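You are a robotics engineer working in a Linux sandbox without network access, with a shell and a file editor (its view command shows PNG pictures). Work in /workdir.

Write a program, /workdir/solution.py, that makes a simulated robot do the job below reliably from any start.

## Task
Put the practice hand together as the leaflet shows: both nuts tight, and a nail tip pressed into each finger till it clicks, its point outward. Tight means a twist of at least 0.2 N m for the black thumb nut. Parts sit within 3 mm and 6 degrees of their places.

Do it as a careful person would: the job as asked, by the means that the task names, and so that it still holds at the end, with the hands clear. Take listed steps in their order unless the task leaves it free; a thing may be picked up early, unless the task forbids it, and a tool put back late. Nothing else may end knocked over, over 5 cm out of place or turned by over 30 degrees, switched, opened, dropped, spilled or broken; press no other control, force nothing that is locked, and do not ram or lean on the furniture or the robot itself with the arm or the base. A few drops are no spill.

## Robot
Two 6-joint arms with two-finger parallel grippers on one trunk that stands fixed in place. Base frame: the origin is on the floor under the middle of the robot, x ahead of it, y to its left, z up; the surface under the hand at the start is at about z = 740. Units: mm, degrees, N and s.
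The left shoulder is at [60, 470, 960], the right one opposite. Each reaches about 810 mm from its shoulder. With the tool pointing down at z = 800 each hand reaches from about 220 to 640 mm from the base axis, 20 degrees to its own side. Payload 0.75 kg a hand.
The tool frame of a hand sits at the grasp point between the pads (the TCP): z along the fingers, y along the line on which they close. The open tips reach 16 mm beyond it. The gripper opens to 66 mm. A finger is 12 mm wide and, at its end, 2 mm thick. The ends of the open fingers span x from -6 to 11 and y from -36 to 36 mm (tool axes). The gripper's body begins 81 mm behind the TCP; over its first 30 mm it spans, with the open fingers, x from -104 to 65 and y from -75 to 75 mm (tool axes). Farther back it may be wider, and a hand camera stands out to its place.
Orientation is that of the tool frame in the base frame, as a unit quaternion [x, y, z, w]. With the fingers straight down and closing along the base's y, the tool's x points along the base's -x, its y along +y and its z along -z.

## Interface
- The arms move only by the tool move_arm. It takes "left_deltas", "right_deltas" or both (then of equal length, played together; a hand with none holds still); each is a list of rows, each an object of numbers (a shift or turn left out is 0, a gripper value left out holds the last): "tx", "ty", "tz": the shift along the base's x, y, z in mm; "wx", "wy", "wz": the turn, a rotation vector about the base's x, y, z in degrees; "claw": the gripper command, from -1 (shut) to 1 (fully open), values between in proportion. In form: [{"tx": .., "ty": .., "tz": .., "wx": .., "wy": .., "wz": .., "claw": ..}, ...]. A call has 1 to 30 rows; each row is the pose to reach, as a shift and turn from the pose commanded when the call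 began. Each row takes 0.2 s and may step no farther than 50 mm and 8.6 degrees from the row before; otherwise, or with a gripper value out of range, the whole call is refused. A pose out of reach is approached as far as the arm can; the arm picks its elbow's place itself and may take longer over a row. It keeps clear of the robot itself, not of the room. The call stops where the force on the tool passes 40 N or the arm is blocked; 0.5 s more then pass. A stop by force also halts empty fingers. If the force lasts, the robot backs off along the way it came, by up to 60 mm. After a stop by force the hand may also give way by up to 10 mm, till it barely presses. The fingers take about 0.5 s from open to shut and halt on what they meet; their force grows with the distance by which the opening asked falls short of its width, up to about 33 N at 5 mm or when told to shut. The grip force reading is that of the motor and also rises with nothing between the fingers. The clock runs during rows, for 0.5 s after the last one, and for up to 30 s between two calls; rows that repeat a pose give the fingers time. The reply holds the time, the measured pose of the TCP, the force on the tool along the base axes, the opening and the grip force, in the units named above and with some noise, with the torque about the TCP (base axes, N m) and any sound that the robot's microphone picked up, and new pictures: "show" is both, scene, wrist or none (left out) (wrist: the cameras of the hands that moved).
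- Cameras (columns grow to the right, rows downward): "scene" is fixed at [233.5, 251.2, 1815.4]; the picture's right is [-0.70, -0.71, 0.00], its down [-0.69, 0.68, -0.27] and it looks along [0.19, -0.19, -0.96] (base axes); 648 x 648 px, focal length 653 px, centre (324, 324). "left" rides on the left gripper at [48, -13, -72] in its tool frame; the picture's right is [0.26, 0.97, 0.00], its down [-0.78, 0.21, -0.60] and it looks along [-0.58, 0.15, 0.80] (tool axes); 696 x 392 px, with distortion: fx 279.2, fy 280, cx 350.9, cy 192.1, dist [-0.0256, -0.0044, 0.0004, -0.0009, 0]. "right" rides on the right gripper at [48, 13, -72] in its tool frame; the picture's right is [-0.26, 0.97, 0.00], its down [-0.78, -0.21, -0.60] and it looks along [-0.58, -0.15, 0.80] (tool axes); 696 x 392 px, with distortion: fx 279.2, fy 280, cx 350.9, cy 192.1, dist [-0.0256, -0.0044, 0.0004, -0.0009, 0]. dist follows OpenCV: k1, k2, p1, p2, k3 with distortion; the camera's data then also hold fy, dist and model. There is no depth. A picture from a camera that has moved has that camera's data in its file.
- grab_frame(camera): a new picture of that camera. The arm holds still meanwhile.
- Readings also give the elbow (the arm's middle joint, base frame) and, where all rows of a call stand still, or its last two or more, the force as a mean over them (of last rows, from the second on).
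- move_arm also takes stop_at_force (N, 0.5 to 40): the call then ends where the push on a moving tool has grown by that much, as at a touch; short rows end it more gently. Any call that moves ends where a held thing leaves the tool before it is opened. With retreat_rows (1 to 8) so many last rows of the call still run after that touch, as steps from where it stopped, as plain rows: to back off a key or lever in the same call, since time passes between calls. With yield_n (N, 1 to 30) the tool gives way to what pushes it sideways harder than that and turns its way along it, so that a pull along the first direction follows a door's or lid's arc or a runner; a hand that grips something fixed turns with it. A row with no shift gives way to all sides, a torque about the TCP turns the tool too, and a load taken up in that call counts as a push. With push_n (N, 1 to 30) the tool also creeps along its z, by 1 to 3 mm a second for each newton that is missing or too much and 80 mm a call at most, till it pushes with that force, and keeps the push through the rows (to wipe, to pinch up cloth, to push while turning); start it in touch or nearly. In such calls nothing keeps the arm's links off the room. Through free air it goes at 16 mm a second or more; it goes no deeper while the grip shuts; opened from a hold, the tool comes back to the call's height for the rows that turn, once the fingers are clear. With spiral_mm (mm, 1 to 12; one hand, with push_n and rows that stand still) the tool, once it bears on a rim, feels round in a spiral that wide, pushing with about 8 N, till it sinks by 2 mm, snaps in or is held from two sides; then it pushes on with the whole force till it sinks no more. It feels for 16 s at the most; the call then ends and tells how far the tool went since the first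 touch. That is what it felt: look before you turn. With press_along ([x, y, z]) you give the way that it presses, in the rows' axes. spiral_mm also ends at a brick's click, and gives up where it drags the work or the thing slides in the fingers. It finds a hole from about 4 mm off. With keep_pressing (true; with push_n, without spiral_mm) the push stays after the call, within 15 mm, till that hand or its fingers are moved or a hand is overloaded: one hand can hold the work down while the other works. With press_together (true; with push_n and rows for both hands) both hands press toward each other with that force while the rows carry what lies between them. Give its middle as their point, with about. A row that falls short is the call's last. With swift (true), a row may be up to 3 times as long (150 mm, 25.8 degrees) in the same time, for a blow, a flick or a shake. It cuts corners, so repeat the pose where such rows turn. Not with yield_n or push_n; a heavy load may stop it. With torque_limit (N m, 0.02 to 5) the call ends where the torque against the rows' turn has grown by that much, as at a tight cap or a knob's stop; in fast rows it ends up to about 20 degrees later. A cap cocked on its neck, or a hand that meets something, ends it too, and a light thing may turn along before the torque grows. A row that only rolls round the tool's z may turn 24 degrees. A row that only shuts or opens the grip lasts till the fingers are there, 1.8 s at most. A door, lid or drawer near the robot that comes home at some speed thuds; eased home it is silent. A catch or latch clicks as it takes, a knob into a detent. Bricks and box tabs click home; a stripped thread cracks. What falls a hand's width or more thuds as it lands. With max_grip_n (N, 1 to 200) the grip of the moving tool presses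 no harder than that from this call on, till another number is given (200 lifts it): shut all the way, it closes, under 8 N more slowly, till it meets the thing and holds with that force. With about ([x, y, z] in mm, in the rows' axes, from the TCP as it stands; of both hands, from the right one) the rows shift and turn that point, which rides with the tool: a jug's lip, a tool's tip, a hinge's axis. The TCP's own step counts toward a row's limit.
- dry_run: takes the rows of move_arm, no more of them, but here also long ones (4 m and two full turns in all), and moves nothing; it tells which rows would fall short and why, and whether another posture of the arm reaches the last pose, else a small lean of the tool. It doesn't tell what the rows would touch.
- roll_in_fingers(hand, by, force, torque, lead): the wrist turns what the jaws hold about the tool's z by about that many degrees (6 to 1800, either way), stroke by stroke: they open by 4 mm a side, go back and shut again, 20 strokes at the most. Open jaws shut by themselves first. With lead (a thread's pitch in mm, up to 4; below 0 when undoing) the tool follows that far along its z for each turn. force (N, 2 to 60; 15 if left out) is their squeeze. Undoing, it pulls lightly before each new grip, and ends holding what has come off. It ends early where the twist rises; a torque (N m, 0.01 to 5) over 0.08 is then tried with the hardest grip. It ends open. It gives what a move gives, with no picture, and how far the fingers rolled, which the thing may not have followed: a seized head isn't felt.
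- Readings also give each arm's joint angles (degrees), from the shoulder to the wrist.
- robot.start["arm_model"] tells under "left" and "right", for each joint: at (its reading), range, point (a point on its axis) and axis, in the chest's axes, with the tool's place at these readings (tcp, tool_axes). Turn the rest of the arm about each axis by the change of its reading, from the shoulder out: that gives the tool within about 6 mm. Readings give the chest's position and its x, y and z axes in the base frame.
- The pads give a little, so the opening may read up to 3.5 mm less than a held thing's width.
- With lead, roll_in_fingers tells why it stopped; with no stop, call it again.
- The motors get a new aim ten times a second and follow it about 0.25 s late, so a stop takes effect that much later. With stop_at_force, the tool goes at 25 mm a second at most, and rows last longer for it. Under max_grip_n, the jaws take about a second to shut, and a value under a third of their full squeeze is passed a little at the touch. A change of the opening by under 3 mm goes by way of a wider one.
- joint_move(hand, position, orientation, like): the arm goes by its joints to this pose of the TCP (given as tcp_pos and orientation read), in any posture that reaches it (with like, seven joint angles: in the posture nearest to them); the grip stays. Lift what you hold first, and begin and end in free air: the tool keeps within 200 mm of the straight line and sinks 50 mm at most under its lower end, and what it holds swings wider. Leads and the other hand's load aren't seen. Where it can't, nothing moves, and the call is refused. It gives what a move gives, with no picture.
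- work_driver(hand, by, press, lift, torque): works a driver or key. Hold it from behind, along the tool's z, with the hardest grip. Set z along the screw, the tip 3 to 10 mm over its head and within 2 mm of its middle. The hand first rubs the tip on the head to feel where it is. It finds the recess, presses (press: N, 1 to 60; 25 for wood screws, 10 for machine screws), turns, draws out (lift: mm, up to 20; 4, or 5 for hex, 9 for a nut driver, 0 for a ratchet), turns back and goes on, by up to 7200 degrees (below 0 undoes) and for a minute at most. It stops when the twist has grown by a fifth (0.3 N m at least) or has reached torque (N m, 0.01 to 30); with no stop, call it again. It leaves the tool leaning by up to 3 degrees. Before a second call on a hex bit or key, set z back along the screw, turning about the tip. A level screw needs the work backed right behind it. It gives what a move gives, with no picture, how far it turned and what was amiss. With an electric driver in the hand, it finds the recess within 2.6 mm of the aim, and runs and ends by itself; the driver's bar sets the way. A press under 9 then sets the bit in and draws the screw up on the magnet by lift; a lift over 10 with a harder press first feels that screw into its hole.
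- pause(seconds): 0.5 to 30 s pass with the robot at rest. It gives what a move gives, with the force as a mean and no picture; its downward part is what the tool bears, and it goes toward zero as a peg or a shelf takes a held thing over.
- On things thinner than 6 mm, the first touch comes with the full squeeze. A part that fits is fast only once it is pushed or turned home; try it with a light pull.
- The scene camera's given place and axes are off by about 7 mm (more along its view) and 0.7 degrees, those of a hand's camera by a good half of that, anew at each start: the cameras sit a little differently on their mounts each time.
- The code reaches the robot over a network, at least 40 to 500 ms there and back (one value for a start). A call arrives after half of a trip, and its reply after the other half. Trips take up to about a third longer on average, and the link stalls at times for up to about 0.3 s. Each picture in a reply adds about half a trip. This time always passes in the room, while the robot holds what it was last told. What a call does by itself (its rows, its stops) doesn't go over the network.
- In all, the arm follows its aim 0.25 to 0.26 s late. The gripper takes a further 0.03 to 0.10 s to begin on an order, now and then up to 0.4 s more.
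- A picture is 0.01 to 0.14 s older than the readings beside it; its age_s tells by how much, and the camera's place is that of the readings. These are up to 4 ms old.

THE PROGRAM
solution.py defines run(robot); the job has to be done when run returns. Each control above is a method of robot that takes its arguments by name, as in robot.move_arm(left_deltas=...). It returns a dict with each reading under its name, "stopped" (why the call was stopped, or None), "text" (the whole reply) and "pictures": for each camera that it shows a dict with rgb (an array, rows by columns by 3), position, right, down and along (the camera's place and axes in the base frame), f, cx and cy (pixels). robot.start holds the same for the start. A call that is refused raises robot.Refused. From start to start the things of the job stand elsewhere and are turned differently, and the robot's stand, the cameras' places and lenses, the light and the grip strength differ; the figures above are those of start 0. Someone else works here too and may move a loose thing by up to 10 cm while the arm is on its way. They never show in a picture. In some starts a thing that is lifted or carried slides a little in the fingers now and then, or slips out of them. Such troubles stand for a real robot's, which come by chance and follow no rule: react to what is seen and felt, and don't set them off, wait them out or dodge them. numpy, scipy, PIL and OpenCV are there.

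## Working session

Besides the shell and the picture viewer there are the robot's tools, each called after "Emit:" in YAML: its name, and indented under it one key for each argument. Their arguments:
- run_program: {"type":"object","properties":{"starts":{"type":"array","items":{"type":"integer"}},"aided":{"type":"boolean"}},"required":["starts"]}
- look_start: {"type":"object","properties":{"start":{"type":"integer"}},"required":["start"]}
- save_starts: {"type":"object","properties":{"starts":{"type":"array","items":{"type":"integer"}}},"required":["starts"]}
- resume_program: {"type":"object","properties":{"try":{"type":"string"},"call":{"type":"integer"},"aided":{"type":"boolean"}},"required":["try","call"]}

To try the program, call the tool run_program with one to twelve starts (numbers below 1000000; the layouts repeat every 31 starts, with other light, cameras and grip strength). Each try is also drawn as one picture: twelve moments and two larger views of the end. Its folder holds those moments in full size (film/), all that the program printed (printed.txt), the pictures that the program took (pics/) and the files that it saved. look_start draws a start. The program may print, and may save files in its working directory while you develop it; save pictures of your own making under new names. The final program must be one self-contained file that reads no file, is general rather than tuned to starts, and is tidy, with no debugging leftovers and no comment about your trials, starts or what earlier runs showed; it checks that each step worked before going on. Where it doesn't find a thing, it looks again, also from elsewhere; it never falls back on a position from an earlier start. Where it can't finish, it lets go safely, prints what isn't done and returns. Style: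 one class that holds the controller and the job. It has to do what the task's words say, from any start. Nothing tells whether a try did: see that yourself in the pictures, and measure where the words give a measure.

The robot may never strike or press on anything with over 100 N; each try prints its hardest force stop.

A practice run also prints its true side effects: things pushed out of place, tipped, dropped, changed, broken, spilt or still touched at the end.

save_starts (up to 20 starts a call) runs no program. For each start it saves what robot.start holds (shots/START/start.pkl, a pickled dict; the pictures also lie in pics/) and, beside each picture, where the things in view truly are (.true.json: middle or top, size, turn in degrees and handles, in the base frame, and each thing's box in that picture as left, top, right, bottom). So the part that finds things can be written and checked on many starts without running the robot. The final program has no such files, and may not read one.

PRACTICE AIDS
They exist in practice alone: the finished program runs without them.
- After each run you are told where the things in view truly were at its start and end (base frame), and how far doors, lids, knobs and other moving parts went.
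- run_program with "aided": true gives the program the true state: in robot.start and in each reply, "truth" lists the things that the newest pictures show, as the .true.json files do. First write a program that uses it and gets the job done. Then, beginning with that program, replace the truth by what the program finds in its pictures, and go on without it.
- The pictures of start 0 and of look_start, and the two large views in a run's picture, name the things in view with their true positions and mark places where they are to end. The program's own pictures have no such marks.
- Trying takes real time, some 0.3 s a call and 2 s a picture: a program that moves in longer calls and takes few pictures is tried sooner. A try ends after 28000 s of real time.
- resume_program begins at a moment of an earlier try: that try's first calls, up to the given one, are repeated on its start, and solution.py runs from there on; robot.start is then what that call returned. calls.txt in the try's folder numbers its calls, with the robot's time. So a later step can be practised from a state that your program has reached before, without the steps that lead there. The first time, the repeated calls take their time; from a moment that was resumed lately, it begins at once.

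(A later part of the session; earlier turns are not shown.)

```bash
cd /workdir/dev; cat p5_plan.py p7_choose.py
```

```text
# ---------------------------------------------------------------- the leaflet's steps and the grips

def leaflet_steps():
    """Each step seats a part on the rest or on an earlier step's part, from `entry` mm above its seat.

    `mouth` is the point of the part that has to meet its mate. It slides on till it is `stop` mm above its seat.
    """
    def step(name, kind, seat, entry, base=None, mouth=0.0, stop=0.0):
        return Record(name=name, kind=kind, seat=seat, entry=entry, base=base, mouth=np.array([mouth, 0, 0]),
                      stop=stop, part=None)

    risers = [step(f'{name} riser', 'riser', flat(*stud, 12), 63.5) for name, stud in zip(('rear', 'front'), STUDS)]
    bolster = step('bolster', 'bolster', flat(82, 10, 12, 90), 11.5)
    palm = step('palm shell', 'palm', flat(-46, 10, 30), 45.5, mouth=-14)
    dome = step('domed shell', 'dome', flat(-46, 10, 48), 27.5, mouth=-14)
    nuts = [step(f'{name} nut', 'nut', flat(*stud, 62), 13.5, stop=6.5) for name, stud in zip(('rear', 'front'), STUDS)]
    fingers, nails = [], []
    for (x, y, yaw), name, kind in zip(
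            PEGS, ('thumb', 'index finger', 'middle finger', 'ring finger', 'little finger'),
            ('thumb', 'medium finger', 'long finger', 'medium finger', 'short finger')):
        half = FINGERS[kind][0] / 2
        fingers.append(step(name, kind, flat(x, y, 10, yaw) @ flat(half - 10, 0, 0), 7.5, palm, mouth=10 - half))
        nails.append(step(f'nail of the {name}', 'nail', flat(half - 12.5, 0, 11.2), 6, fingers[-1]))
    return risers + [bolster, palm] + fingers + [dome] + nuts + nails


# Place and width of what the rest can be pulled by.
HANDLES = [((*POST, 24), 27.8), ((*STUDS[0], 24), 5.9)] + [((*pin, 16), 5.9) for pin in PINS]
# Where the jaws' tips may pinch a part: point, direction along the jaws, width, and cost.
PINCHES = {
    'riser': [((0, 0, z), yaw, 28, cost) for yaw in range(0, 180, 15) for z, cost in ((8, 0), (13, 0.8))],
    'nut': [((0, 0, z), yaw, 25.5, cost) for yaw in range(0, 180, 15) for z, cost in ((6, 0), (10, 1))],
    'bolster': [((x, 0, 14), 0, 48, abs(x) / 40) for x in (0, -22, 22, -45, 45)],
    'palm': [((x, 2.6, z), 0, 43.2, abs(x) / 40 + cost) for x in (0, -20, 22, -40) for z, cost in ((12.5, 0), (14, 1))],
    'dome': [((x, 0, z), 0, 58, z - 1.5 + cost) for x, cost in ((-40, 0), (-48, 0.6)) for z in (1.5, 2.5, 3.5)],
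    **{kind: [((10 - length / 2, 0, 3.5), 0, 13.2, 0), ((6 - length / 2, 0, 3.5), 0, 13.2, 0.4),
              ((tang + 10 - length / 2, 0, 7.5), 0, width, 0.3), ((length / 2 - 32, 0, 7), 0, width, 0.4),
              ((tang + 10 - length / 2, 0, 9.5), 0, width, 1.5)]
       for kind, (length, width, tang) in FINGERS.items()},
    'nail': [((0.8, 0, 0.5), 0, 14, 0)],
    'rest': [(place, yaw, width, 0) for place, width in HANDLES for yaw in range(0, 180, 30)],
}
# Where they pinch the rim of a part that stands on edge: places along it, place across it, and its thickness.
RIMS = {'palm': ((24, 38), 31, 10), 'dome': ((5, 25), 30, 14), 'bolster': ((0, -20, 20), 8, 28)}
# Where they pinch a part that lies on its back, and its width there.
HEELS = {'palm': ((-50, 0, 5), 57), 'dome': ((-48, 0, 5), 58), 'bolster': ((-52, 0, 11), 48),
         'nail': ((0.8, 0, 2.7), 14)}
# From where its heel comes as it is vaulted over, in halves of its length.
VAULT = np.array([2.3, 0, 1.8])


def tabled(rows):
    """Grips: the tool in the part's frame as it picks it up and puts it down, width, cost, further cost at a seat."""
    return Record(**dict(zip(('tools', 'landings', 'widths', 'costs', 'seating'), map(np.array, zip(*rows)))))


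@lru_cache(None)
def grips_for(kind):
    """All grips on an upright part."""
    leans = (0, -10, 10, -18, 18, -25, 25, -31, 31, -37, 37, 43)
    cants = (0, -9, 9, -18, 18, -27, 27) if kind in FINGERS else (0, -9, 9, -16, 16) if kind == 'bolster' else (0,)
    rows, nail = [], kind == 'nail'
    for point, yaw, width, cost in PINCHES[kind]:
        overhang = abs(point[0] + FINGERS[kind][0] / 2 - 10) / 12 if kind in FINGERS else 0
        rows += [(pose(point, tool_axes(yaw + flip, lean, cant)) @ pose(-TIP), width,
                  cost + (lean / (15 if nail else 23 if lean > 0 else 28)) ** 2 + abs(cant) / 6 + 2 * (nail and not flip),
                  OUT_OF_REACH if cant or kind == 'dome' and abs(lean) > 20 else overhang)
                 for flip in (0, 180) for lean in leans for cant in cants if width > 14 or not cant]
    floor = PLATE_TOP + 1 if kind == 'rest' else FORMS[kind].points[:, 2].min()
    return tabled([(row[0], *row) for row in rows if all(
        carry(frame, form.points)[:, 2].min() > floor and
        (kind == 'rest' or gap((form, frame), (FORMS[kind], pose()), 0) > -0.3)
        for form, frame in gripper_bodies(row[0], row[1] + 1))])


def righting(kind, frame, cant):
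    """Grips on a toppled part that are canted so much, and the attitude that the opposite cant gives it."""
    if kind in HEELS:
        return turning_over(kind, rz(-yaw_of(frame)) @ frame[:3, :3], cant > 0)
    cant *= 1.35 if kind == 'nut' and tilt_of(frame) > 135 else 1
    form, grips = FORMS[kind], grips_for(kind)
    axis = unit(np.cross(UP, frame[2, :3]) * [1, kind in ROUND, 0])
    closing = grips.tools[:, :3, 1]
    usable = (abs(closing[:, 2]) * cant < 0.1) & (grips.widths > 14)
    if kind in ROUND:
        usable = abs(closing @ axis) > 0.99
    tools = pose(form.middle, turn(axis * (tilt_of(frame) - cant))) @ pose(-form.middle) @ grips.tools[usable]
    return (tabled(zip(tools, tools, grips.widths[usable], grips.costs[usable], grips.seating[usable])),
            grounded(form, turn(axis * (2 * cant - tilt_of(frame)))))


def turning_over(kind, lying, upright):
    """Grips on a toppled nail or flat part, and the attitude in which it is put down: righted, or else as it lies.

    On its back it is gripped at its heel and vaulted over its far end, so that it lands in another grip. A nail on its
    side is gripped end to end and rolled over. A flat part on edge is taken by its rim and leant till it falls flat.
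    """
    on_back, across = is_on_back(lying), (HEELS[kind][0], 0, HEELS[kind][1], TIP)
    along = ((0, 0, -0.5), 90, 8, TIP) if on_back else ((5, 0, 1.3), 90, 28.5, TIP - 2 * UP)
    if not upright:
        attitude, ways = lying, [(across, ry(lean), ry(lean)) for lean in (-22, 22)]
        if kind == 'nail':
            ways += [(along, rx(lean), rx(lean)) for lean in (0, -15, 15, -28, 28)]
            ways += [(((x, 0, 2), 0, 3, TIP + rise * UP), ry(lean), ry(lean)) for lean in (-25, 25)
                     for x, rise in ((14, -1), (5, 3.5)) if abs(lying[2, 1]) > 0.8]
        elif not on_back:
            return grips_for(kind), resting(kind)
    elif on_back:
        attitude = rz(180) @ resting(kind)[:3, :3]
        ways = [(across, ry(-first), ry(last)) for first, last in ((34, 34), (28, 40), (39, 29), (20, 42))]
    elif kind == 'nail':
        attitude, ways = rx(0), [(along, lying @ rx(lean), rx(lean)) for lean in range(-42, 43, 7)]
    else:
        (places, rim, thickness), side = RIMS[kind], np.sign(lying[2, 1])
        attitude, leans = rx(42 * side), [rx(-90 * side) @ ry(lean) for lean in range(-45, 46, 15)]
        ways = [(((x, side * rim, thickness / 2), 0, thickness, TIP), lying @ lean, attitude @ lean)
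                for x in places for lean in leans]
    rows = [(pose(point, lying.T @ first @ tool_axes(yaw + flip)) @ pose(-pad),
             pose(point, attitude.T @ last @ tool_axes(yaw + flip)) @ pose(-pad), width,
             4 * (2 - first[2, 2] - last[2, 2]), 0)
            for (point, yaw, width, pad), first, last in ways for flip in (0, 180)]
    return tabled(rows), grounded(FORMS[kind], attitude)


def is_on_back(frame):
    return frame[2, 2] < -0.6


def is_toppled(thing):
    """Whether a part has to be put down the right way up before it can be fitted."""
    if thing.kind == 'nail':
        tilt, height = tilt_of(thing.pose), thing.pose[2, 3] - MAT_TOP
        return abs(thing.pose[2, 1]) > 0.26 or height > 30 or abs(tilt - 20.5) > 5 and (tilt > 15 or abs(height - 12) > 2)
    return abs(thing.pose[2, 1]) > 0.7 or thing.pose[2, 2] < 0 if thing.kind in RIMS else tilt_of(thing.pose) > 55


def resting(kind):
    """The pose in which a part lies on level ground, the right way up."""
    return grounded(FORMS[kind], NOSE_DOWN if kind == 'nail' else rx(0))


def grounded(form, attitude):
    return pose(-UP * (form.points @ attitude[2]).min(), attitude)


def turns_of(kind):
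    """The turns that leave a part looking the same."""
    return np.array([flat(0, 0, 0, yaw) for yaw in range(0, 360, SYMMETRY.get(kind, 360))])


def pull_arc(handle, heading):
    """The poses that the rest takes, in its own frame, as a handle is pulled along a heading that turns with it."""
    offset, pull = np.multiply(handle, [1, 1, 0]), rz(heading)[:, 0] * PULL_STRIDE
    spin = np.cross(offset, pull)[2] / (FRICTION_RADIUS ** 2 + offset @ offset) / RAD
    stride = pose(offset + pull, rz(spin)) @ pose(-offset)
    return [np.linalg.matrix_power(stride, count) for count in range(11)]


def pull_effort(starts, ends):
    """About how many pulls it takes to get the rest from some poses to others."""
    cosine = np.clip((starts[..., :2, 0] * ends[..., :2, 0]).sum(axis=-1), -1, 1)
    return np.hypot(norm((starts - ends)[..., :2, 3], axis=-1), 200 * np.arccos(cosine)) / 100


def plate_gaps(rests, points):
    """How near the plate comes to a set of points, for each of many poses of the rest."""
    local = (points[:, :2] - rests[..., None, :2, 3]) @ rests[..., :2, :2]
    return norm(np.maximum(abs(local) - PLATE_SIZE / 2, 0), axis=-1).min(axis=-1)


def footprint(form):
    """Points spread over a body as seen from above, in its own frame."""
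    return form.middle + form.half * [(x, y, 0) for x in np.linspace(-1, 1, 7) for y in (-1, 0, 1)]


FRICTION_RADIUS, PULL_STRIDE = 115, 14
PULLS = np.array([[pull_arc(place, heading) for heading in range(0, 360, 30)] for place, _ in HANDLES])
REST_PLACES = np.array([flat(x, y, 0, yaw) for x in range(-110, 51, 10) for y in range(-40, 91, 10)
                        for yaw in range(0, 360, 10)])
# The tool on a nut's seat while it screws the nut down, and how far it turns either way.
SCREWING, STROKE = pose(UP * 22, DOWN), 150
SPOTS = np.array([flat(x, y, 0, yaw) for x in range(-125, 126, 25) for y in range(-525, 526, 25)
                  for yaw in range(0, 360, 30)])

# Where a tool goes, in its own axes, to see a seat past the part that it holds.
ASIDES = [pose(shift) for shift in ((-42, 0, 0), (-15, 70, -12), (-15, -70, -12), (-90, 0, -25), (45, 0, -25))]
NAIL_ASIDES = [pose((-26, 0, -height), ry(-pitch)) for height in (20, 30) for pitch in (0, 8, 14)]
# How an arm looks for a thing: distance, heading of the camera, lean of the sight.
CLOSE_UPS = [(240, -80, 16), (240, 0, 0), (240, 80, 16)]
NAIL_CLOSE_UPS = [(210, -60, 30), (220, 0, 0), (210, 60, 30)]
# Where an arm looks first: point on its half of the mat, distance, heading of the camera, opening of the jaws.
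SURVEY = [(-120, 440, 300, 0, 66), (-150, 340, 280, -20, 20), (-70, 200, 290, -40, 66), (-70, 90, 280, -130, 20),
          (-160, 100, 310, -190, 20), (90, 0, 310, -190, 20), (170, 40, 310, -190, 20), (100, 220, 290, -50, 20),
          (50, 360, 290, -120, 20), (0, 510, 310, -110, 20), (130, 470, 310, -180, 20), (230, 350, 290, -190, 66)]

    # ------------------------------------------------------------ choosing grips and places

    def seat_of(self, step):
        """Where a step's part belongs now."""
        if step.base is None:
            return self.rest.pose @ step.seat
        return (step.base.part.pose if step.base.part else self.seat_of(step.base)) @ step.seat

    def free_spots(self, thing, kept_clear=()):
        """Poses in which a part can be put down flat, with room for the jaws round it."""
        taken = [carry(frame, form.points) for form, frame in self.bodies(thing) + list(kept_clear)]
        room = cv2.distanceTransform(vacancy(self.mat, taken), cv2.DIST_L2, 3) * CELL
        spots = SPOTS[::12] if thing.kind in ROUND else SPOTS
        points = footprint(thing.form) @ spots[:, :2, :3].transpose(0, 2, 1) + spots[:, None, :2, 3]
        room = sample(room, (points - MAP_CORNER) / CELL).min(axis=1)
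        on_mat = (abs(points) < MAT_SIZE / 2 - (25 if thing.kind == 'nail' else 4)).all(axis=(1, 2))
        beside = ((abs(points) > [-1, MAT_SIZE[1] / 2 + 16]) & (abs(points) < [175, TABLE_SIDE - 60])).all(axis=(1, 2))
        chosen = self.dice.permutation(np.nonzero((on_mat | beside) & (room > 16))[0])[:500]
        spots = self.mat @ spots[chosen]
        spots[beside[chosen], 2, 3] = TABLE_TOP
        perches = [rider.pose @ flat(45, y, 14) for rider in self.riders() for y in (-20, 20)
                   if (rider.kind, thing.kind) == ('dome', 'nut')]
        costs = np.maximum(40 - room[chosen], 0) / 50
        if thing.kind == 'nail':
            costs = 3 * costs + norm((spots - self.mat @ HOLDER_PLACES[2])[:, :2, 3], axis=1) / 200
        return np.array([*spots, *perches]), np.r_[costs, np.ones(len(perches))]

    def awkwardness(self, rests):
        """What the nuts and the nails would cost the arms, with a margin, for each of many poses of the rest."""
        total, margin = 0, pose([6, 0, 16])
        for step in self.steps:
            seats = (margin @ rests @ inverse(self.rest.pose) @ self.seat_of(step))[..., None, :, :]
            if step.kind == 'nut':
                costs = [strain(arm, seats @ turns_of('bolster') @ SCREWING) for arm in self.arms]
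            elif step.kind == 'nail':
                grips = grips_for('nail')
                tipping = np.maximum(-(inverse(self.mat) @ seats)[..., 0, 3] - MAT_SIZE[0] / 2 - 10, 0) / 5
                costs = [strain(arm, seats @ grips.tools) + strain(arm, self.mat @ HOLDER_PLACES[2] @ grips.tools) +
                         grips.costs + tipping for arm in self.arms]
            else:
                continue
            total += np.interp(np.min(costs, axis=(0, -1)), (0, 6, OUT_OF_REACH, 200), (0, 6, 12, 100))
        return total

    def leeway(self, rests):
        """How much room poses of the rest leave to the nails' holders, the mat's front edge and the leaflet."""
        local = inverse(self.mat) @ rests
        back = local[..., 0, 3] + abs(local[..., 0, :2]) @ PLATE_SIZE / 2
        return np.min([plate_gaps(local, np.array([place[:3, 3] for place in HOLDER_PLACES[:2]])) - 30,
                       local[..., 0, 3] + MAT_SIZE[0] / 2 - 35, TABLE_BACK - 25 - back], axis=0)

    def plan_drag(self, leniency):
        """The next pull of the rest toward a place within reach, or None if it is near enough."""
        here, places = self.rest.pose, self.mat @ REST_PLACES
        places = places[self.leeway(places) > 3]
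        costs = self.awkwardness(places) + pull_effort(here, places) / 2
        target = places[costs.argmin()]
        self.say('DRAG', self.where(here)[[0, 1, 3]].round(), self.awkwardness(here).round(1), self.where(target)[[0, 1, 3]].round(), self.awkwardness(target).round(1))  #D
        if self.awkwardness(here) < costs.min() + leniency and self.leeway(here) > -12:
            return None
        pulls = PULLS.reshape(-1, *PULLS.shape[2:])
        firsts = here @ pulls
        seconds = firsts[:, :, None, None] @ pulls[:, ::2]
        least = min(self.leeway(here), 0) - 0.1
        handles = np.repeat([[*place, 1] for place, _ in HANDLES], PULLS.shape[1], axis=0)[:, None, :, None]
        barred = []
        for legs in (firsts, seconds):
            stretch = [norm((legs @ handles)[..., :2, 0] - arm.shoulder[:2], axis=-1) for arm in self.arms]
            too_far = np.maximum.accumulate(stretch, axis=-1).min(axis=0) > 690 - 25 * min(self.mishaps, 3)
            barred.append(too_far | (np.minimum.accumulate(self.leeway(legs), axis=-1) < least))
        lengths = np.arange(pulls.shape[1])
        costs = 3 * pull_effort(seconds, target) + OUT_OF_REACH * barred[1] + (lengths / 12 + 0.4 * (lengths > 0))[::2]
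        costs += (OUT_OF_REACH * (barred[0] | (lengths == 0)) + lengths / 12)[..., None, None]
        shortlist = np.argsort(costs, axis=None)[:600]
        first, length, second, more = (index[:, None] for index in np.unravel_index(shortlist, costs.shape))
        ways = np.hstack([firsts[first, np.minimum(lengths, length)],
                          seconds[first, length, second, np.minimum(lengths[:seconds.shape[3]], more)]])
        things = [thing for thing in self.things if thing.kind not in ('rest', 'nail') and not thing.step]
        gaps = np.array([plate_gaps(ways, carry(thing.pose, footprint(thing.form))) for thing in things])
        hits = gaps < np.minimum(gaps[..., :1] - 1, 14) + (gaps[..., :1] < 1)
        best = (costs.flat[shortlist] + hits.any(axis=2).sum(axis=0)).argmin()
        way = ways[best, :length[best, 0] + 1]
        return Record(way=way, handle=handles[first[best, 0], 0, :3, 0], swept=ways[best, ::2],
                      in_the_way=[thing for thing, hit in zip(things, hits) if hit[best, :len(way)].any()])

    def crowding(self, tool, width, ignored):
        """What it costs to have the jaws round a part here, for want of room."""
        room = self.clearance(tool, min(width + 5, WIDE_OPEN), None, ignored)
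        return OUT_OF_REACH if room < -self.mishaps / 4 else max(3 - room, 0) / 6

    def easiest_grip(self, thing, way, tools, costs, width, ignored):
        """The arm and the grip that best follow a thing through a series of poses."""
        costs = costs + np.array([strain(arm, way[:, None] @ tools).max(axis=0) for arm in self.arms])
        costs += self.dice.random(costs.shape) * self.mishaps / 2 + [[0.4 * arm.parked] for arm in self.arms]
        cost, hand, row = min((costs[hand, row] + self.crowding(way[0] @ tools[row], width, ignored), hand, row)
                              for hand, row in zip(*np.divmod(np.argsort(costs, axis=None)[:25], len(tools))))
        return Record(cost=cost, arm=self.arms[hand], thing=thing, grip=tools[row], width=width, ignored=ignored,
                      turn=None)

    def plan(self, thing, step=None, kept_clear=(), cant=RIGHTING_CANT):
        """The first move of the easiest way for a part to its seat, or without a step to any free spot.

        Where no single grip will do, the part is put down and gripped anew, twice at most. A toppled part is righted
        first, and if that can't be done where it lies, it is moved to where it can.
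        """
        grips, attitude, turns = grips_for(thing.kind), resting(thing.kind), turns_of(thing.kind)
        if is_toppled(thing):
            step, (grips, attitude) = None, righting(thing.kind, thing.pose, cant)
        spots, spot_costs = self.free_spots(thing, kept_clear)
        spots, spot_costs = spots @ attitude, spot_costs + 10 * bool(step and step.kind == 'nail')
        if not cant:
            later = spots[:, None] @ righting(thing.kind, thing.pose, RIGHTING_CANT)[0].tools
            spot_costs += np.min([strain(arm, later) for arm in self.arms], axis=(0, 2), initial=10)
            spot_costs += self.dice.random(len(spots))
        seats = self.seat_of(step) @ turns if step else turns[:0]
        frames = np.concatenate([[thing.pose], seats, spots])
        at_seat, at_spot = slice(1, 1 + len(seats)), slice(1 + len(seats), None)
        tools = frames[None] @ grips.landings[:, None]
        tools[:, 0] = thing.pose @ grips.tools
        raised = tools.copy()
        raised[..., 2, 3] += 25
        raised[:, at_seat, 2, 3] += step.entry - 15 if step else 0
        if cant and thing.kind in RIMS and is_on_back(thing.pose):
            raised[:, 1:] = spots @ pose(thing.form.half[0] * VAULT) @ grips.landings[:, None]
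        costs = np.array([np.maximum(strain(arm, tools), strain(arm, raised)) for arm in self.arms])
        costs[..., at_seat] += grips.seating[:, None]
        costs[..., 0] += 1 + tools[:, 0, 2, 2] + self.dice.random(costs.shape[:2]) * min(self.mishaps, 3) / 6
        for failed in self.failures:
            if failed.thing.kind == thing.kind:
                unlike = norm((grips.tools - failed.grip) @ pose(TIP, 15 * rx(0)), axis=(1, 2))
                costs[..., 0] += 0.8 * np.exp(-(unlike / 8) ** 2)
        checked, ignored = set(), [thing] + ([step.base.part] if step and step.kind == 'nail' else [])
        while len(checked) < 300:
            to_go = np.r_[OUT_OF_REACH, np.zeros(len(seats)), np.add(spot_costs, OUT_OF_REACH * bool(step))]
            for legs in range(3):
                onward = costs + to_go
                totals = costs + (grips.costs + onward.min(axis=2))[..., None]
                if totals[..., 0].min() < RELAY_COST * (legs + 1):
                    break
                to_go[at_spot] = np.minimum(to_go[at_spot], totals.min(axis=(0, 1))[at_spot] + spot_costs + RELAY_COST)
            hand, row = np.unravel_index(totals[..., 0].argmin(), totals.shape[:2])
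            column, cost = onward[hand, row].argmin(), totals[hand, row, 0]
            if cost >= OUT_OF_REACH:
                break
            needed = {(row, 0), (row, column)}
            if step and column > len(seats):
                next_grip = np.unravel_index(totals[..., column].argmin(), totals.shape[:2])
                needed |= {(next_grip[1], column), (next_grip[1], onward[next_grip].argmin())}
            extra = {pair: self.crowding(tools[pair], grips.widths[pair[0]], ignored) for pair in needed - checked}
            if sum(extra.values()) < min(0.01 + len(checked) / 20, 5):
                return Record(cost=cost, arm=self.arms[hand], thing=thing, grip=grips.tools[row], ignored=ignored,
                              landing=grips.landings[row], width=grips.widths[row], goal=frames[column],
                              turn=turns[column - 1] if column <= len(seats) else None)
            for (row, column), cost in extra.items():
                costs[:, row, column] += cost
            checked |= needed
        if is_toppled(thing) and cant:
            return self.plan(thing, None, kept_clear, 0)
        return Record(cost=OUT_OF_REACH, thing=thing)
```

```bash
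cd /workdir/dev; cat p8_skills.py
```

```text
    # ------------------------------------------------------------ handling parts

    def room_for_jaws(self, tool, move):
        """How wide to open the jaws round a part."""
        for spare in (20, 15, 11, 8, 6):
            opening = min(move.width + spare, WIDE_OPEN)
            if self.clearance(shifted(tool, 1.5 * UP), opening, None, move.ignored[1:]) > min(spare / 5, 3):
                break
        return opening

    def poised(self, move):
        """The pose from which the hand takes a last look at what it is about to grip."""
        return self.short_of(move.arm, move.thing.pose @ move.grip, 12) @ pose([0, 0, -26])

    def grasp(self, move):
        """Shuts the jaws on a thing. Returns False if it lies so differently that the plan has to be renewed."""
        arm, thing = move.arm, move.thing
        planned = thing.pose @ move.grip
        self.travel(arm, self.poised(move), WIDE_OPEN)
        if (self.track(self.look(arm), thing, (2, 2, 0.5, 1, 1, 2)) or 0) < 0.6:
            self.ghosts.append(thing.pose[:3, 3])
            self.lose(thing, 'is not where it was')
        goal = thing.pose @ move.grip
        if norm(twist_between(planned, goal)) > 8:
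            return False
        self.glide(arm, self.short_of(arm, goal, 20), opening=self.room_for_jaws(goal, move))
        miss = self.approach(arm, goal, tolerance=0.7 if thing.kind == 'nail' else 1.2)
        if norm(miss) > 4:
            raise RuntimeError(f'the jaws did not get round the {thing.kind}')
        if thing.kind == 'nail' and (move.turn is None or tilt_of(thing.pose) > 8):
            self.hold(arm, opening=0, max_grip_n=GENTLE_GRIP)
        if thing.kind != 'nail' or move.turn is not None:
            self.hold(arm, opening=0, max_grip_n=FIRM_GRIP)
        self.say('   closed', arm.width, self.reply[arm.name + '_grip_force'], twist_between(arm.tool, goal))  #D
        least = move.width - (1.65 if thing.kind == 'nail' and move.turn is not None else 6)
        if not max(least, 0.6) < arm.width < move.width + 4:
            if thing.kind == 'nail' and not thing.step:
                self.forget(thing)
            raise RuntimeError(f'the {thing.kind} is not properly in the jaws')
        return True

    def lift(self, move):
        arm, thing = move.arm, move.thing
        arm.held, thing.local, thing.width = thing, inverse(arm.tool) @ thing.pose, arm.width
        thing.local[1, 3] -= carry(thing.local @ move.grip, TIP)[1]
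        height = arm.tool[2, 3]
        self.glide(arm, shifted(arm.tool, UP * 20), 4)
        if arm.tool[2, 3] < height + 9:
            self.release(move)
            self.lose(thing, 'does not come up')

    def release(self, move):
        arm = move.arm
        self.press(arm, 0 * UP, 1)
        arm.held = None
        self.hold(arm, opening=self.room_for_jaws(arm.tool, move))
        self.glide(arm, arm.tool @ pose([0, 0, -32]), 5)
        self.hold(arm, opening=WIDE_OPEN)

    def way_down(self, move):
        """Tool poses that put the held part's lowest point on the ground, and from there undo its swing in the jaws."""
        goal, points = move.goal @ move.landing, move.thing.form.points
        swing = turn_vector((move.thing.local @ move.landing)[:3, :3])[1]
        stages = [carry(goal @ pose(TIP, ry(-angle)) @ pose(-TIP) @ move.thing.local, points)
                  for angle in np.linspace(0, swing, int(abs(swing) / 3) + 1)]
        foot, ground = stages[0][:, 2].argmin(), ground_under(self.slabs(), move.goal[None, :3, 3])[0]
        return [shifted(goal, [*(stages[-1] - stage)[foot, :2], ground - stage[:, 2].min()]) for stage in stages]

    def touch_down(self, move):
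        arm = move.arm
        self.travel(arm, self.short_of(arm, self.way_down(move)[0], 15 + 40 * (move.thing.kind == 'dome')))
        self.track_held(self.look(arm), arm)
        way = self.way_down(move)
        with suppress(RuntimeError):
            self.glide(arm, way[0], 3)
            if len(way) > 1:
                forced = move.thing.kind == 'nail' or len(way) > 15
                self.follow(arm, way, push=1.5 * forced, weight=3 * forced)
        if len(way) > 9: self.look(arm); self.say('NOTE  vault', len(way) * 3, (twist_between(way[-1], arm.tool)[:3] @ move.goal[:3, :3] @ ry(-20)).round(1), arm.width, arm.force, [t['tilt'] for t in self.reply.get('truth') or [] if 'nail' in t['name']])  #D

    def set_down(self, move):
        thing, ground = move.thing, ground_under(self.slabs(), move.goal[None, :3, 3])[0]
        self.touch_down(move)
        self.release(move)
        thing.pose = flat(*move.goal[:2, 3], ground, yaw_of(move.goal)) @ resting(thing.kind)
        if thing.kind == 'nail':
            self.forget(thing)
        elif (self.track(self.look(move.arm), thing, (2, 2, 0.5, 0.5, 0.5, 3)) or 0) < 0.68:
            self.lose(thing, 'does not lie as it was put down')

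    def nearest_spot(self, move):
        """The free spot on which the held part is most easily put down."""
        spots, costs = self.free_spots(move.thing)
        spots = spots @ resting(move.thing.kind)
        costs += strain(move.arm, spots @ move.landing) + norm((spots - move.thing.pose)[:, :3, 3], axis=1) / 200
        costs += norm((spots - move.thing.pose)[:, :3, 0], axis=1) / 10
        return spots[min(np.argsort(costs)[:15], key=lambda index: costs[index] + self.crowding(
            spots[index] @ move.landing, move.width, move.ignored))]

    def level(self, move):
        """Undoes a nail's swing in the jaws by pressing its point and its peg on the mat."""
        move.goal = self.nearest_spot(move)
        self.touch_down(move)
        for force in (4, 7, 9):
            self.press(move.arm, -force * UP)
            self.say('  level', force, twist_between(move.goal @ move.grip, move.arm.tool), move.arm.width)  #D
        move.thing.local = inverse(move.grip)
        self.glide(move.arm, shifted(move.arm.tool, UP * 20), 4)

    def offset(self, thing, step):
        """How far the mouth of a part is from where it belongs."""
        return carry(thing.pose, step.mouth) - carry(self.seat_of(step), step.mouth)

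    def sits(self, thing, step):
        offset, turned = self.offset(thing, step), inverse(self.seat_of(step)) @ thing.pose
        period = SYMMETRY.get(thing.kind, 360)
        askew = thing.kind not in ROUND and abs((yaw_of(turned) + period / 2) % period - period / 2) > 5
        return norm(offset[:2]) < 2.5 and -2.5 < offset[2] < step.stop + 2.5 and tilt_of(turned) < 5 and not askew

    def tool_over(self, move, step, height):
        """The tool's pose with the held part this far above its seat."""
        return shifted(self.seat_of(step) @ move.turn, UP * height) @ inverse(move.thing.local)

    def take_aim(self, move, step):
        """Measures the held part and its seat, from aside if the one hides the other, and ends short of the seat."""
        arm, base, nail = move.arm, step.base.part if step.base else self.rest, step.kind == 'nail'
        entry, scores = self.tool_over(move, step, step.entry), []
        hover = self.short_of(arm, entry, 16)
        asides = [entry @ aside for aside in NAIL_ASIDES] if nail else [hover @ aside for aside in ASIDES]
        for tool in [hover] * (not nail) + asides + [hover]:
            if tool is not hover and (strain(arm, tool) > 5 or self.clearance(tool, arm.width, arm.held) < 5):
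                continue
            self.travel(arm, tool)
            view = self.look(arm)
            score = self.track_held(view, arm) or 0
            slip = move.thing.local @ move.grip
            bearable = 25 if strain(arm, self.tool_over(move, step, step.entry)) < OUT_OF_REACH else 8
            crept = carry(slip, TIP) - TIP
            if score < 0.45 or tilt_of(slip) > bearable or norm(crept) > 6 or nail and crept[2] < -2.3:
                raise RuntimeError(f'the {step.name} has shifted in the jaws')
            if nail:
                swing = lever(base.pose[:3, :3] @ -step.base.mouth)[:, 5] * FINGER_PLAY
                base.spread = base.spread + np.outer(swing, swing)
            self.say('   crept', crept)  #D
            scores.append(self.track(view, base, (1, 1, 0.4, 0.1, 0.1, 0.4)))
            if (scores[-1] or 0) > 0.55 and np.diag(base.spread)[:2].max() < 0.5 ** 2:
                break
        if any(scores) and max(filter(None, scores)) < 0.45:
            self.lose(self.rest, 'is not where it was')
        hover = self.short_of(arm, self.tool_over(move, step, step.entry), 16)
        if norm(twist_between(arm.tool, hover)) > 5:
            self.glide(arm, hover, 12)

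    def bear_down(self, move, step, forces, height, aim=0 * UP):
        """Presses the held part down and toward its place, ever harder. Returns True once it is below a height."""
        for force in forces:
            offset = self.offset(move.thing, step) - aim
            if offset[2] < height or self.clicked:
                break
            sideways = np.interp(norm(offset[:2]), (0.7, 1.2, 2.5), (0, 3, 5)) * unit(offset * [1, 1, 0])
            self.press(move.arm, -force * UP - sideways)
            self.say('  press', force, offset, '->', self.offset(move.thing, step), move.arm.force, move.arm.width)  #D
        return self.offset(move.thing, step)[2] < height or self.clicked

    def slide_on(self, move, step, attempt):
        """One try at getting the held part onto its studs, pins, peg or socket, and down to its seat."""
        arm, thing, nail = move.arm, move.thing, step.kind == 'nail'
        scatter = 0.45 * np.sqrt(attempt if nail else max(attempt - 2, 0))
        scatter *= rz(yaw_of(self.seat_of(step)) + 43 + 137 * attempt)[:, 0]
        goal = shifted(self.tool_over(move, step, step.entry + 1), scatter)
        miss = self.approach(arm, goal, carry(thing.local, step.mouth), 0.65)
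        if norm(miss[:2]) > (1.5 if nail else 2.5):
            return False
        self.inch(arm, (miss[2] - 1.5) * UP)
        self.say('  enter', self.offset(thing, step), arm.force)  #D
        if nail:
            return self.snap_in(move, step, scatter, attempt > 3)
        if not self.bear_down(move, step, (3, 3.5), step.entry - 2, scatter):
            return False
        self.glide(arm, self.tool_over(move, step, max(step.entry - 7, step.stop)), 1.5)
        self.bear_down(move, step, (3,), step.entry - 5)
        self.track_held(self.look(arm), arm)
        offset = self.offset(thing, step)
        self.say('  in', offset, twist_between(self.seat_of(step) @ move.turn, thing.pose)[3:], arm.force, arm.width)  #D
        if offset[2] > step.entry - 3 or norm(offset[:2]) > 2.5:
            return False
        if offset[2] > step.stop + 3:
            self.glide(arm, self.tool_over(move, step, step.stop), 4)
        self.bear_down(move, step, (3, 6, 6, 10), step.stop + 1)
        return self.offset(thing, step)[2] < max(step.stop + 2, step.entry - 15)

    def snap_in(self, move, step, aim, insistent):
        """Presses the held nail into its socket. Returns True if it has clicked, or gone all but home."""
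        arm, nail = move.arm, move.thing
        self.press(arm, -3 * UP - 1.4 * (self.offset(nail, step) - aim) * [1, 1, 0])
        self.say('  press', 3, aim, '->', self.offset(nail, step), arm.force, arm.width)  #D
        for force in (7, 12, 16, 20, 24, 28):
            if force <= 20 or insistent or self.offset(nail, step)[2] < 2.5:
                self.bear_down(move, step, (force,), -4, aim)
            if arm.width < nail.width - 1 and not self.clicked:
                raise RuntimeError(f'the {step.name} has rolled over in the jaws')
        if self.clicked or self.offset(nail, step)[2] > 2:
            return self.clicked
        self.track_held(self.look(arm), arm)
        return self.clicked or tilt_of(nail.pose) < 10 and self.offset(nail, step)[2] < 1.2

    def insert(self, move, step):
        """Brings the held part over its seat, slides it home and lets go."""
        arm, thing, self.clicked = move.arm, move.thing, False
        for attempt in range(12):
            self.take_aim(move, step)
            if self.slide_on(move, step, attempt):
                break
            self.glide(arm, shifted(arm.tool, UP * (step.entry + 10 - self.offset(thing, step)[2])), 3)
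            if step.kind == 'nail' and (tilt_of(thing.local @ move.grip) > 10 or attempt == 6):
                self.level(move)
        else:
            raise RuntimeError(f'the {step.name} does not go on')
        self.say('  seated', self.offset(thing, step))  #D
        if step.kind == 'nail' and self.clicked:
            step.part, thing.step = thing, step
        self.release(move)
        if not step.part:
            self.inspect(arm, thing, self.seat_of(step) @ move.turn @ pose(UP * step.stop))

    def at_fingertip(self, nail, step, shift, width):
        """How to bring the jaws to a point near a nail that is on its finger."""
        grips = grips_for('nail')
        return self.easiest_grip(nail, nail.pose[None], pose(shift) @ grips.tools, grips.costs, width,
                                 [nail, step.base.part])

    def push_home(self, nail, step):
        """Presses on a nail that stands in its socket. Returns True if it clicks."""
        move = self.at_fingertip(nail, step, 6 * UP, 0)
        if move.cost >= OUT_OF_REACH:
            return False
        arm, goal = move.arm, nail.pose @ move.grip
        self.travel(arm, self.short_of(arm, goal, 16), 5)
        self.approach(arm, goal)
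        for force in (3, 8, 14, 20, 25, 30):
            if not self.clicked:
                self.press(arm, -force * UP)
                self.say('  push', force, twist_between(goal, arm.tool)[:3], arm.force)  #D
        self.press(arm, 0 * UP, 1)
        self.glide(arm, shifted(arm.tool, UP * 30), 5)
        self.hold(arm, opening=WIDE_OPEN)
        self.inspect(arm, nail, self.seat_of(step))
        return self.clicked

    def inspect(self, arm, thing, expected):
        """Measures a part that has just been let go, starting from where it was and from where it should be."""
        view, before = self.look(arm), self.rest.pose
        self.track(view, self.rest)
        best = max((fit([view], thing.form, self.rest.pose @ inverse(before) @ prior, loose(0.6, 0.6, 1, 1, 1, 1.5),
                        self.bodies(thing) + [(MAT, self.mat)], (6, 3, 2)) for prior in (expected, thing.pose)),
                   key=lambda one: one.score - 0.02 * norm(twist_between(one.pose, expected)))
        thing.pose, thing.spread = best.pose, best.spread
        self.say('  final', round(best.score, 2), twist_between(self.rest.pose @ inverse(before) @ expected, thing.pose))  #D
        if best.score < 0.55:
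            self.lose(thing, 'is not on its seat')

    def carry_out(self, move, step=None):
        if move.cost >= OUT_OF_REACH:
            self.lose(move.thing, 'is out of reach')
        self.move = move
        self.say('MOVE', step.name if step else '~' + move.thing.kind, round(move.cost, 1), move.arm.name, carry(move.grip, TIP), turn_vector(move.grip[:3, :3] @ DOWN).round(), self.where(move.goal), 'relay' * (move.turn is None))  #D
        if self.grasp(move):
            self.lift(move)
            if move.turn is None:
                self.set_down(move)
            else:
                self.insert(move, step)
        self.move = None

    def true_up(self, step):
        """Looks whether a nail is still on, and swings its finger back if that has been pushed askew on its peg.

        Returns True once it lies true.
        """
        if not self.fit_part(step):
            return False
        nail, finger = step.part, step.base.part
        move = self.at_fingertip(nail, step, (-2, 0, -5), 0.93 * FINGERS[finger.kind][1])
        if move.cost >= OUT_OF_REACH:
            move = self.at_fingertip(nail, step, 0 * UP, 14)
        arm = move.arm
        self.travel(arm, self.poised(move), WIDE_OPEN)
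        view = self.look(arm)
        self.track(view, self.rest, (1, 1, 0.4, 0.1, 0.1, 0.4))
        if (self.track(view, nail, (2, 2, 0.5, 1, 1, 2)) or 0) < 0.6:
            self.lose(nail, 'has come off')
        peg = self.seat_of(step.base) @ pose(step.base.mouth)
        angle = bearing((inverse(peg) @ nail.pose)[:3, 3])
        back = peg @ flat(0, 0, 0, -angle) @ inverse(peg)
        finger.pose = inverse(back) @ self.seat_of(step.base)
        self.say('NOTE askew', step.base.name, round(angle, 1))  #D
        if abs(angle) < 1.6 + self.rounds / 3:
            return True
        if self.grasp(move):
            self.glide(arm, back @ nail.pose @ move.grip, 1.5)
            nail.pose = arm.tool @ inverse(move.grip)
            self.say('NOTE  swung', round(bearing((inverse(peg) @ nail.pose)[:3, 3]), 1), arm.width)  #D
            self.release(move)
        return False

    def drag(self, pull):
        """Pulls the rest along a series of poses by one of its handles."""
        rest, grips = self.rest, grips_for('rest')
        rows = np.nonzero(norm(grips.tools[:, :3, :3] @ TIP + grips.tools[:, :3, 3] - pull.handle, axis=1) < 1)[0]
        move = self.easiest_grip(rest, pull.way, grips.tools[rows], grips.costs[rows], grips.widths[rows[0]], ())
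        arm = move.arm
        self.say('MOVE rest', round(move.cost, 1), arm.name, pull.handle, len(pull.way) - 1, self.where(pull.way[-1]))  #D
        if move.cost >= OUT_OF_REACH:
            raise RuntimeError('the rest cannot be pulled nearer')
        if not self.grasp(move):
            return
        grip = inverse(rest.pose) @ arm.tool
        tools = rest.pose @ inverse(pull.way[0]) @ pull.way @ grip
        way = [tool for pair in zip(tools, tools[1:]) for tool in steps_along(straight(*pair), 6)]
        self.follow(arm, way, DRAG_FORCE)
        heading = unit((tools[-1] - tools[-2])[:3, 3])
        behind = heading * np.clip((tools[-1] - arm.tool)[:3, 3] @ heading, 0, 15)
        self.play(arm, [shifted(self.aim_of(arm), behind * share) for share in (0.4, 0.8, 1, 1)])
        rest.pose = flat(*(arm.tool @ inverse(grip))[:2, 3], MAT_TOP, yaw_of(arm.tool @ inverse(grip)))
        self.pulls += 1
        self.release(move)
        self.glide(arm, arm.tool @ pose([0, 0, -45]))
        view, pivot = self.look(arm), carry(rest.pose, pull.handle)
        best = max((fit([view], rest.form, pose(pivot, rz(angle)) @ shifted(rest.pose, -pivot),
                        loose(6, 6, 0.3, 0.1, 0.1, 5), self.bodies(rest) + [(MAT, self.mat)], (20, 10, 5, 2.5))
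                    for angle in (0, -8, 8, -16, 16)), key=lambda one: one.score)
        self.say('  dragged', round(best.score, 2), twist_between(pull.way[-1], best.pose)[[0, 1, 5]])  #D
        rest.pose, rest.spread = best.pose, best.spread
        if best.score < 0.7:
            self.lose(rest, 'did not follow the pull')

    def wound_back(self, arm, step, inset=0.0):
        """The tool round a nut, rolled back as far as it goes, with the nut `inset` mm along the jaws."""
        tool = pose(self.seat_of(step)[:3, 3]) @ SCREWING
        return tool @ flat(0, 0, 0, -STROKE - read_joints(arm.shoulder, arm.errors, tool)[5]) @ pose([-inset, 0, 0])

    def twist(self, arm):
        """The torque against the tool's clockwise roll."""
        return -arm.read[:3, 2] @ self.reply[arm.name + '_moment']

    def tighten(self, step):
        """Screws a nut down in strokes, then twists it as hard as the jaws can. Returns True if it is tight."""
        arm = min(self.arms, key=lambda one: strain(one, self.wound_back(one, step)))
        nut, seated, torque, friction = step.part, False, 0, []
        self.travel(arm, self.short_of(arm, self.wound_back(arm, step), 25), WIDE_OPEN)
        if (self.track(self.look(arm), self.rest, (1, 1, 0.4, 0.1, 0.1, 0.4)) or 1) < 0.45:
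            self.lose(self.rest, 'is not where it was')
        self.hold(arm, opening=42)
        for _ in range(13):
            goal = self.wound_back(arm, step, TIP[0] if seated else 0.5)
            miss = carry(goal, TIP) - carry(arm.tool, TIP)
            if seated or norm(miss[:2]) > 2.5 or abs(miss[2]) > 4:
                self.glide(arm, self.short_of(arm, goal, 14))
                self.approach(arm, goal)
            self.press(arm, 0 * UP, 1)
            self.hold(arm, opening=0, max_grip_n=FIRM_GRIP)
            if arm.width < 20:
                raise RuntimeError(f'the jaws missed the {step.name}')
            if seated:
                twists = [0]
                while len(twists) < 8 and arm.width > 21 and max(twists) < 2 * TIGHT_TORQUE:
                    self.roll(arm, 10, 4)
                    twists.append(self.twist(arm) - np.median(friction))
                torque = max(torque, *twists)
                self.say('TIGHT', np.round(twists, 2), np.median(friction).round(2), arm.width, self.reply[arm.name + '_grip_force'])  #D
                seated = max(twists) > 0.7 * TIGHT_TORQUE
            else:
                self.roll(arm, 2 * STROKE, 10.5, torque_limit=TIGHT_TORQUE)
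                seated = bool(self.reply['stopped']) or self.twist(arm) > TIGHT_TORQUE
                self.say('  stroke', miss, arm.joints[5].round(), self.reply[arm.name + '_moment'], arm.width, seated)  #D
            if torque > 1.5 * TIGHT_TORQUE:
                break
            if arm.width < 15:
                raise RuntimeError(f'the jaws slid off the {step.name}')
            self.hold(arm, opening=38)
            self.roll(arm, -STROKE - arm.joints[5], 23)
            friction.append(-self.twist(arm))
        self.hold(arm, opening=38)
        self.glide(arm, shifted(arm.tool, UP * 30))
        self.hold(arm, opening=WIDE_OPEN)
        self.track(self.look(arm), nut, (0.3, 0.3, 4, 0.1, 0.1, 0.1))
        self.say('NOTE nut', self.offset(nut, step))  #D
        return torque > TIGHT_TORQUE and self.offset(nut, step)[2] < 3

    # ------------------------------------------------------------ the job

    def search(self, kind):
        """Looks for a kind of thing where it was last seen or there is a hint of it, and all over the table."""
        visited = []
        nearer, farther = sorted(self.arms, key=lambda one: one.parked)
        for surveyor in [None, None, nearer, None, farther, None, None, None]:
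            hunches = [point for point in self.hunches if all(norm(point - other) > 40 for other in visited)]
            if not self.lacking(kind):
                break
            if surveyor:
                self.identify(self.survey(surveyor))
            elif hunches:
                arm = min(self.arms, key=lambda one: norm(one.shoulder - hunches[0]) + 60 * one.parked)
                heading = bearing(hunches[0] - arm.shoulder)
                visited.append(hunches[0])
                self.identify([self.look_at(arm, hunches[0], distance, heading + change, lean=lean)
                               for distance, change, lean in (NAIL_CLOSE_UPS if kind == 'nail' else CLOSE_UPS)])
            self.hunches = self.hunches[:2] + hunches[:2]

    def spares(self, kind):
        """The things of a kind that aren't built in yet."""
        self.search(kind)
        spares = [thing for thing in self.things if thing.kind == kind and not thing.step]
        if not spares:
            raise RuntimeError(f'no {kind} is to be found')
        return spares

    def fetch_rest(self):
        """One move toward having the rest where the arms reach all of it. Returns True once it is there."""
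        self.spares('rest')
        for kind in FORMS:
            self.search(kind)
        pull = self.plan_drag(1.5 + self.pulls / 3)
        if pull and pull.in_the_way:
            self.carry_out(self.plan(pull.in_the_way[0], None, [(self.rest.form, frame) for frame in pull.swept]))
        elif pull:
            self.drag(pull)
        return not pull

    def fit_part(self, step):
        """One move toward having a step's part on its seat. Returns True once it is there."""
        if step.part:
            return True
        self.spares('rest')
        spares = self.spares(step.kind)
        for thing in spares:
            if self.sits(thing, step) and (step.kind != 'nail' or self.clicked or self.push_home(thing, step)):
                step.part, thing.step = thing, step
                return True
        # What lies on top of the work is taken first.
        moves = [self.plan(thing, step) for thing in spares]
        self.carry_out(min(moves, key=lambda move: move.cost - move.thing.pose[2, 3] / 10), step)
        return False

    def recover(self):
        """Puts down what is held, and gets the jaws clear."""
        for arm in self.arms:
            if arm.held:
                self.move.goal = self.nearest_spot(self.move)
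                self.set_down(self.move)
            elif not arm.parked:
                self.hold(arm, opening=min(arm.width + 8, WIDE_OPEN))
                self.glide(arm, arm.tool @ pose([0, 0, -30 * (arm.tool[2, 3] < MAT_TOP + 120)]))
        if self.move:
            if any(failed.thing is self.move.thing for failed in self.failures) and not self.move.thing.step:
                self.forget(self.move.thing)
            self.failures.append(self.move)
        self.move = None

    def persist(self, action, *arguments):
        """Repeats an action till it returns True, and recovers from what goes wrong on the way."""
        self.mishaps, self.ghosts, self.failures, troubled = 0, [], [], False
        for self.rounds in range(40):
            try:
                if troubled:
                    self.recover()
                troubled = False
                if self.mishaps > 12:
                    break
                if action(*arguments):
                    return True
            except Exception as trouble:
                self.say('TROUBLE', trouble, *[__import__('traceback').format_exc()[-400:]] * (type(trouble) is not RuntimeError))  #D
                if isinstance(trouble, self.robot.Refused):
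                    self.forget_aims()
                self.mishaps, troubled = self.mishaps + 1, True
        return False

    def assemble(self):
        jobs = [('find the mat', self.get_bearings), ('bring the rest within reach', self.fetch_rest)]
        for step in self.steps:
            jobs.append((f'fit the {step.name}', self.fit_part, step))
            if step.kind == 'nut':
                jobs.append((f'tighten the {step.name}', self.tighten, step))
        jobs += [(f'true up the {step.base.name}', self.true_up, step) for step in self.steps if step.kind == 'nail']
        del jobs[:getattr(self, 'done', 0)]  #D
        while jobs and self.persist(*jobs[0][1:]):
            self.done = getattr(self, 'done', 0) + 1  #D
            del jobs[0]
        self.persist(self.stand_clear)
        print(f'Not done: {jobs[0][0]}, and the {len(jobs) - 1} steps after it.' if jobs else
              'The practice hand is put together.')

    def stand_clear(self):
        for arm in sorted(self.arms, key=lambda one: -SIDE[one.name] * one.tool[1, 3]):
            if not arm.parked:
                self.park(arm)
        return True
```

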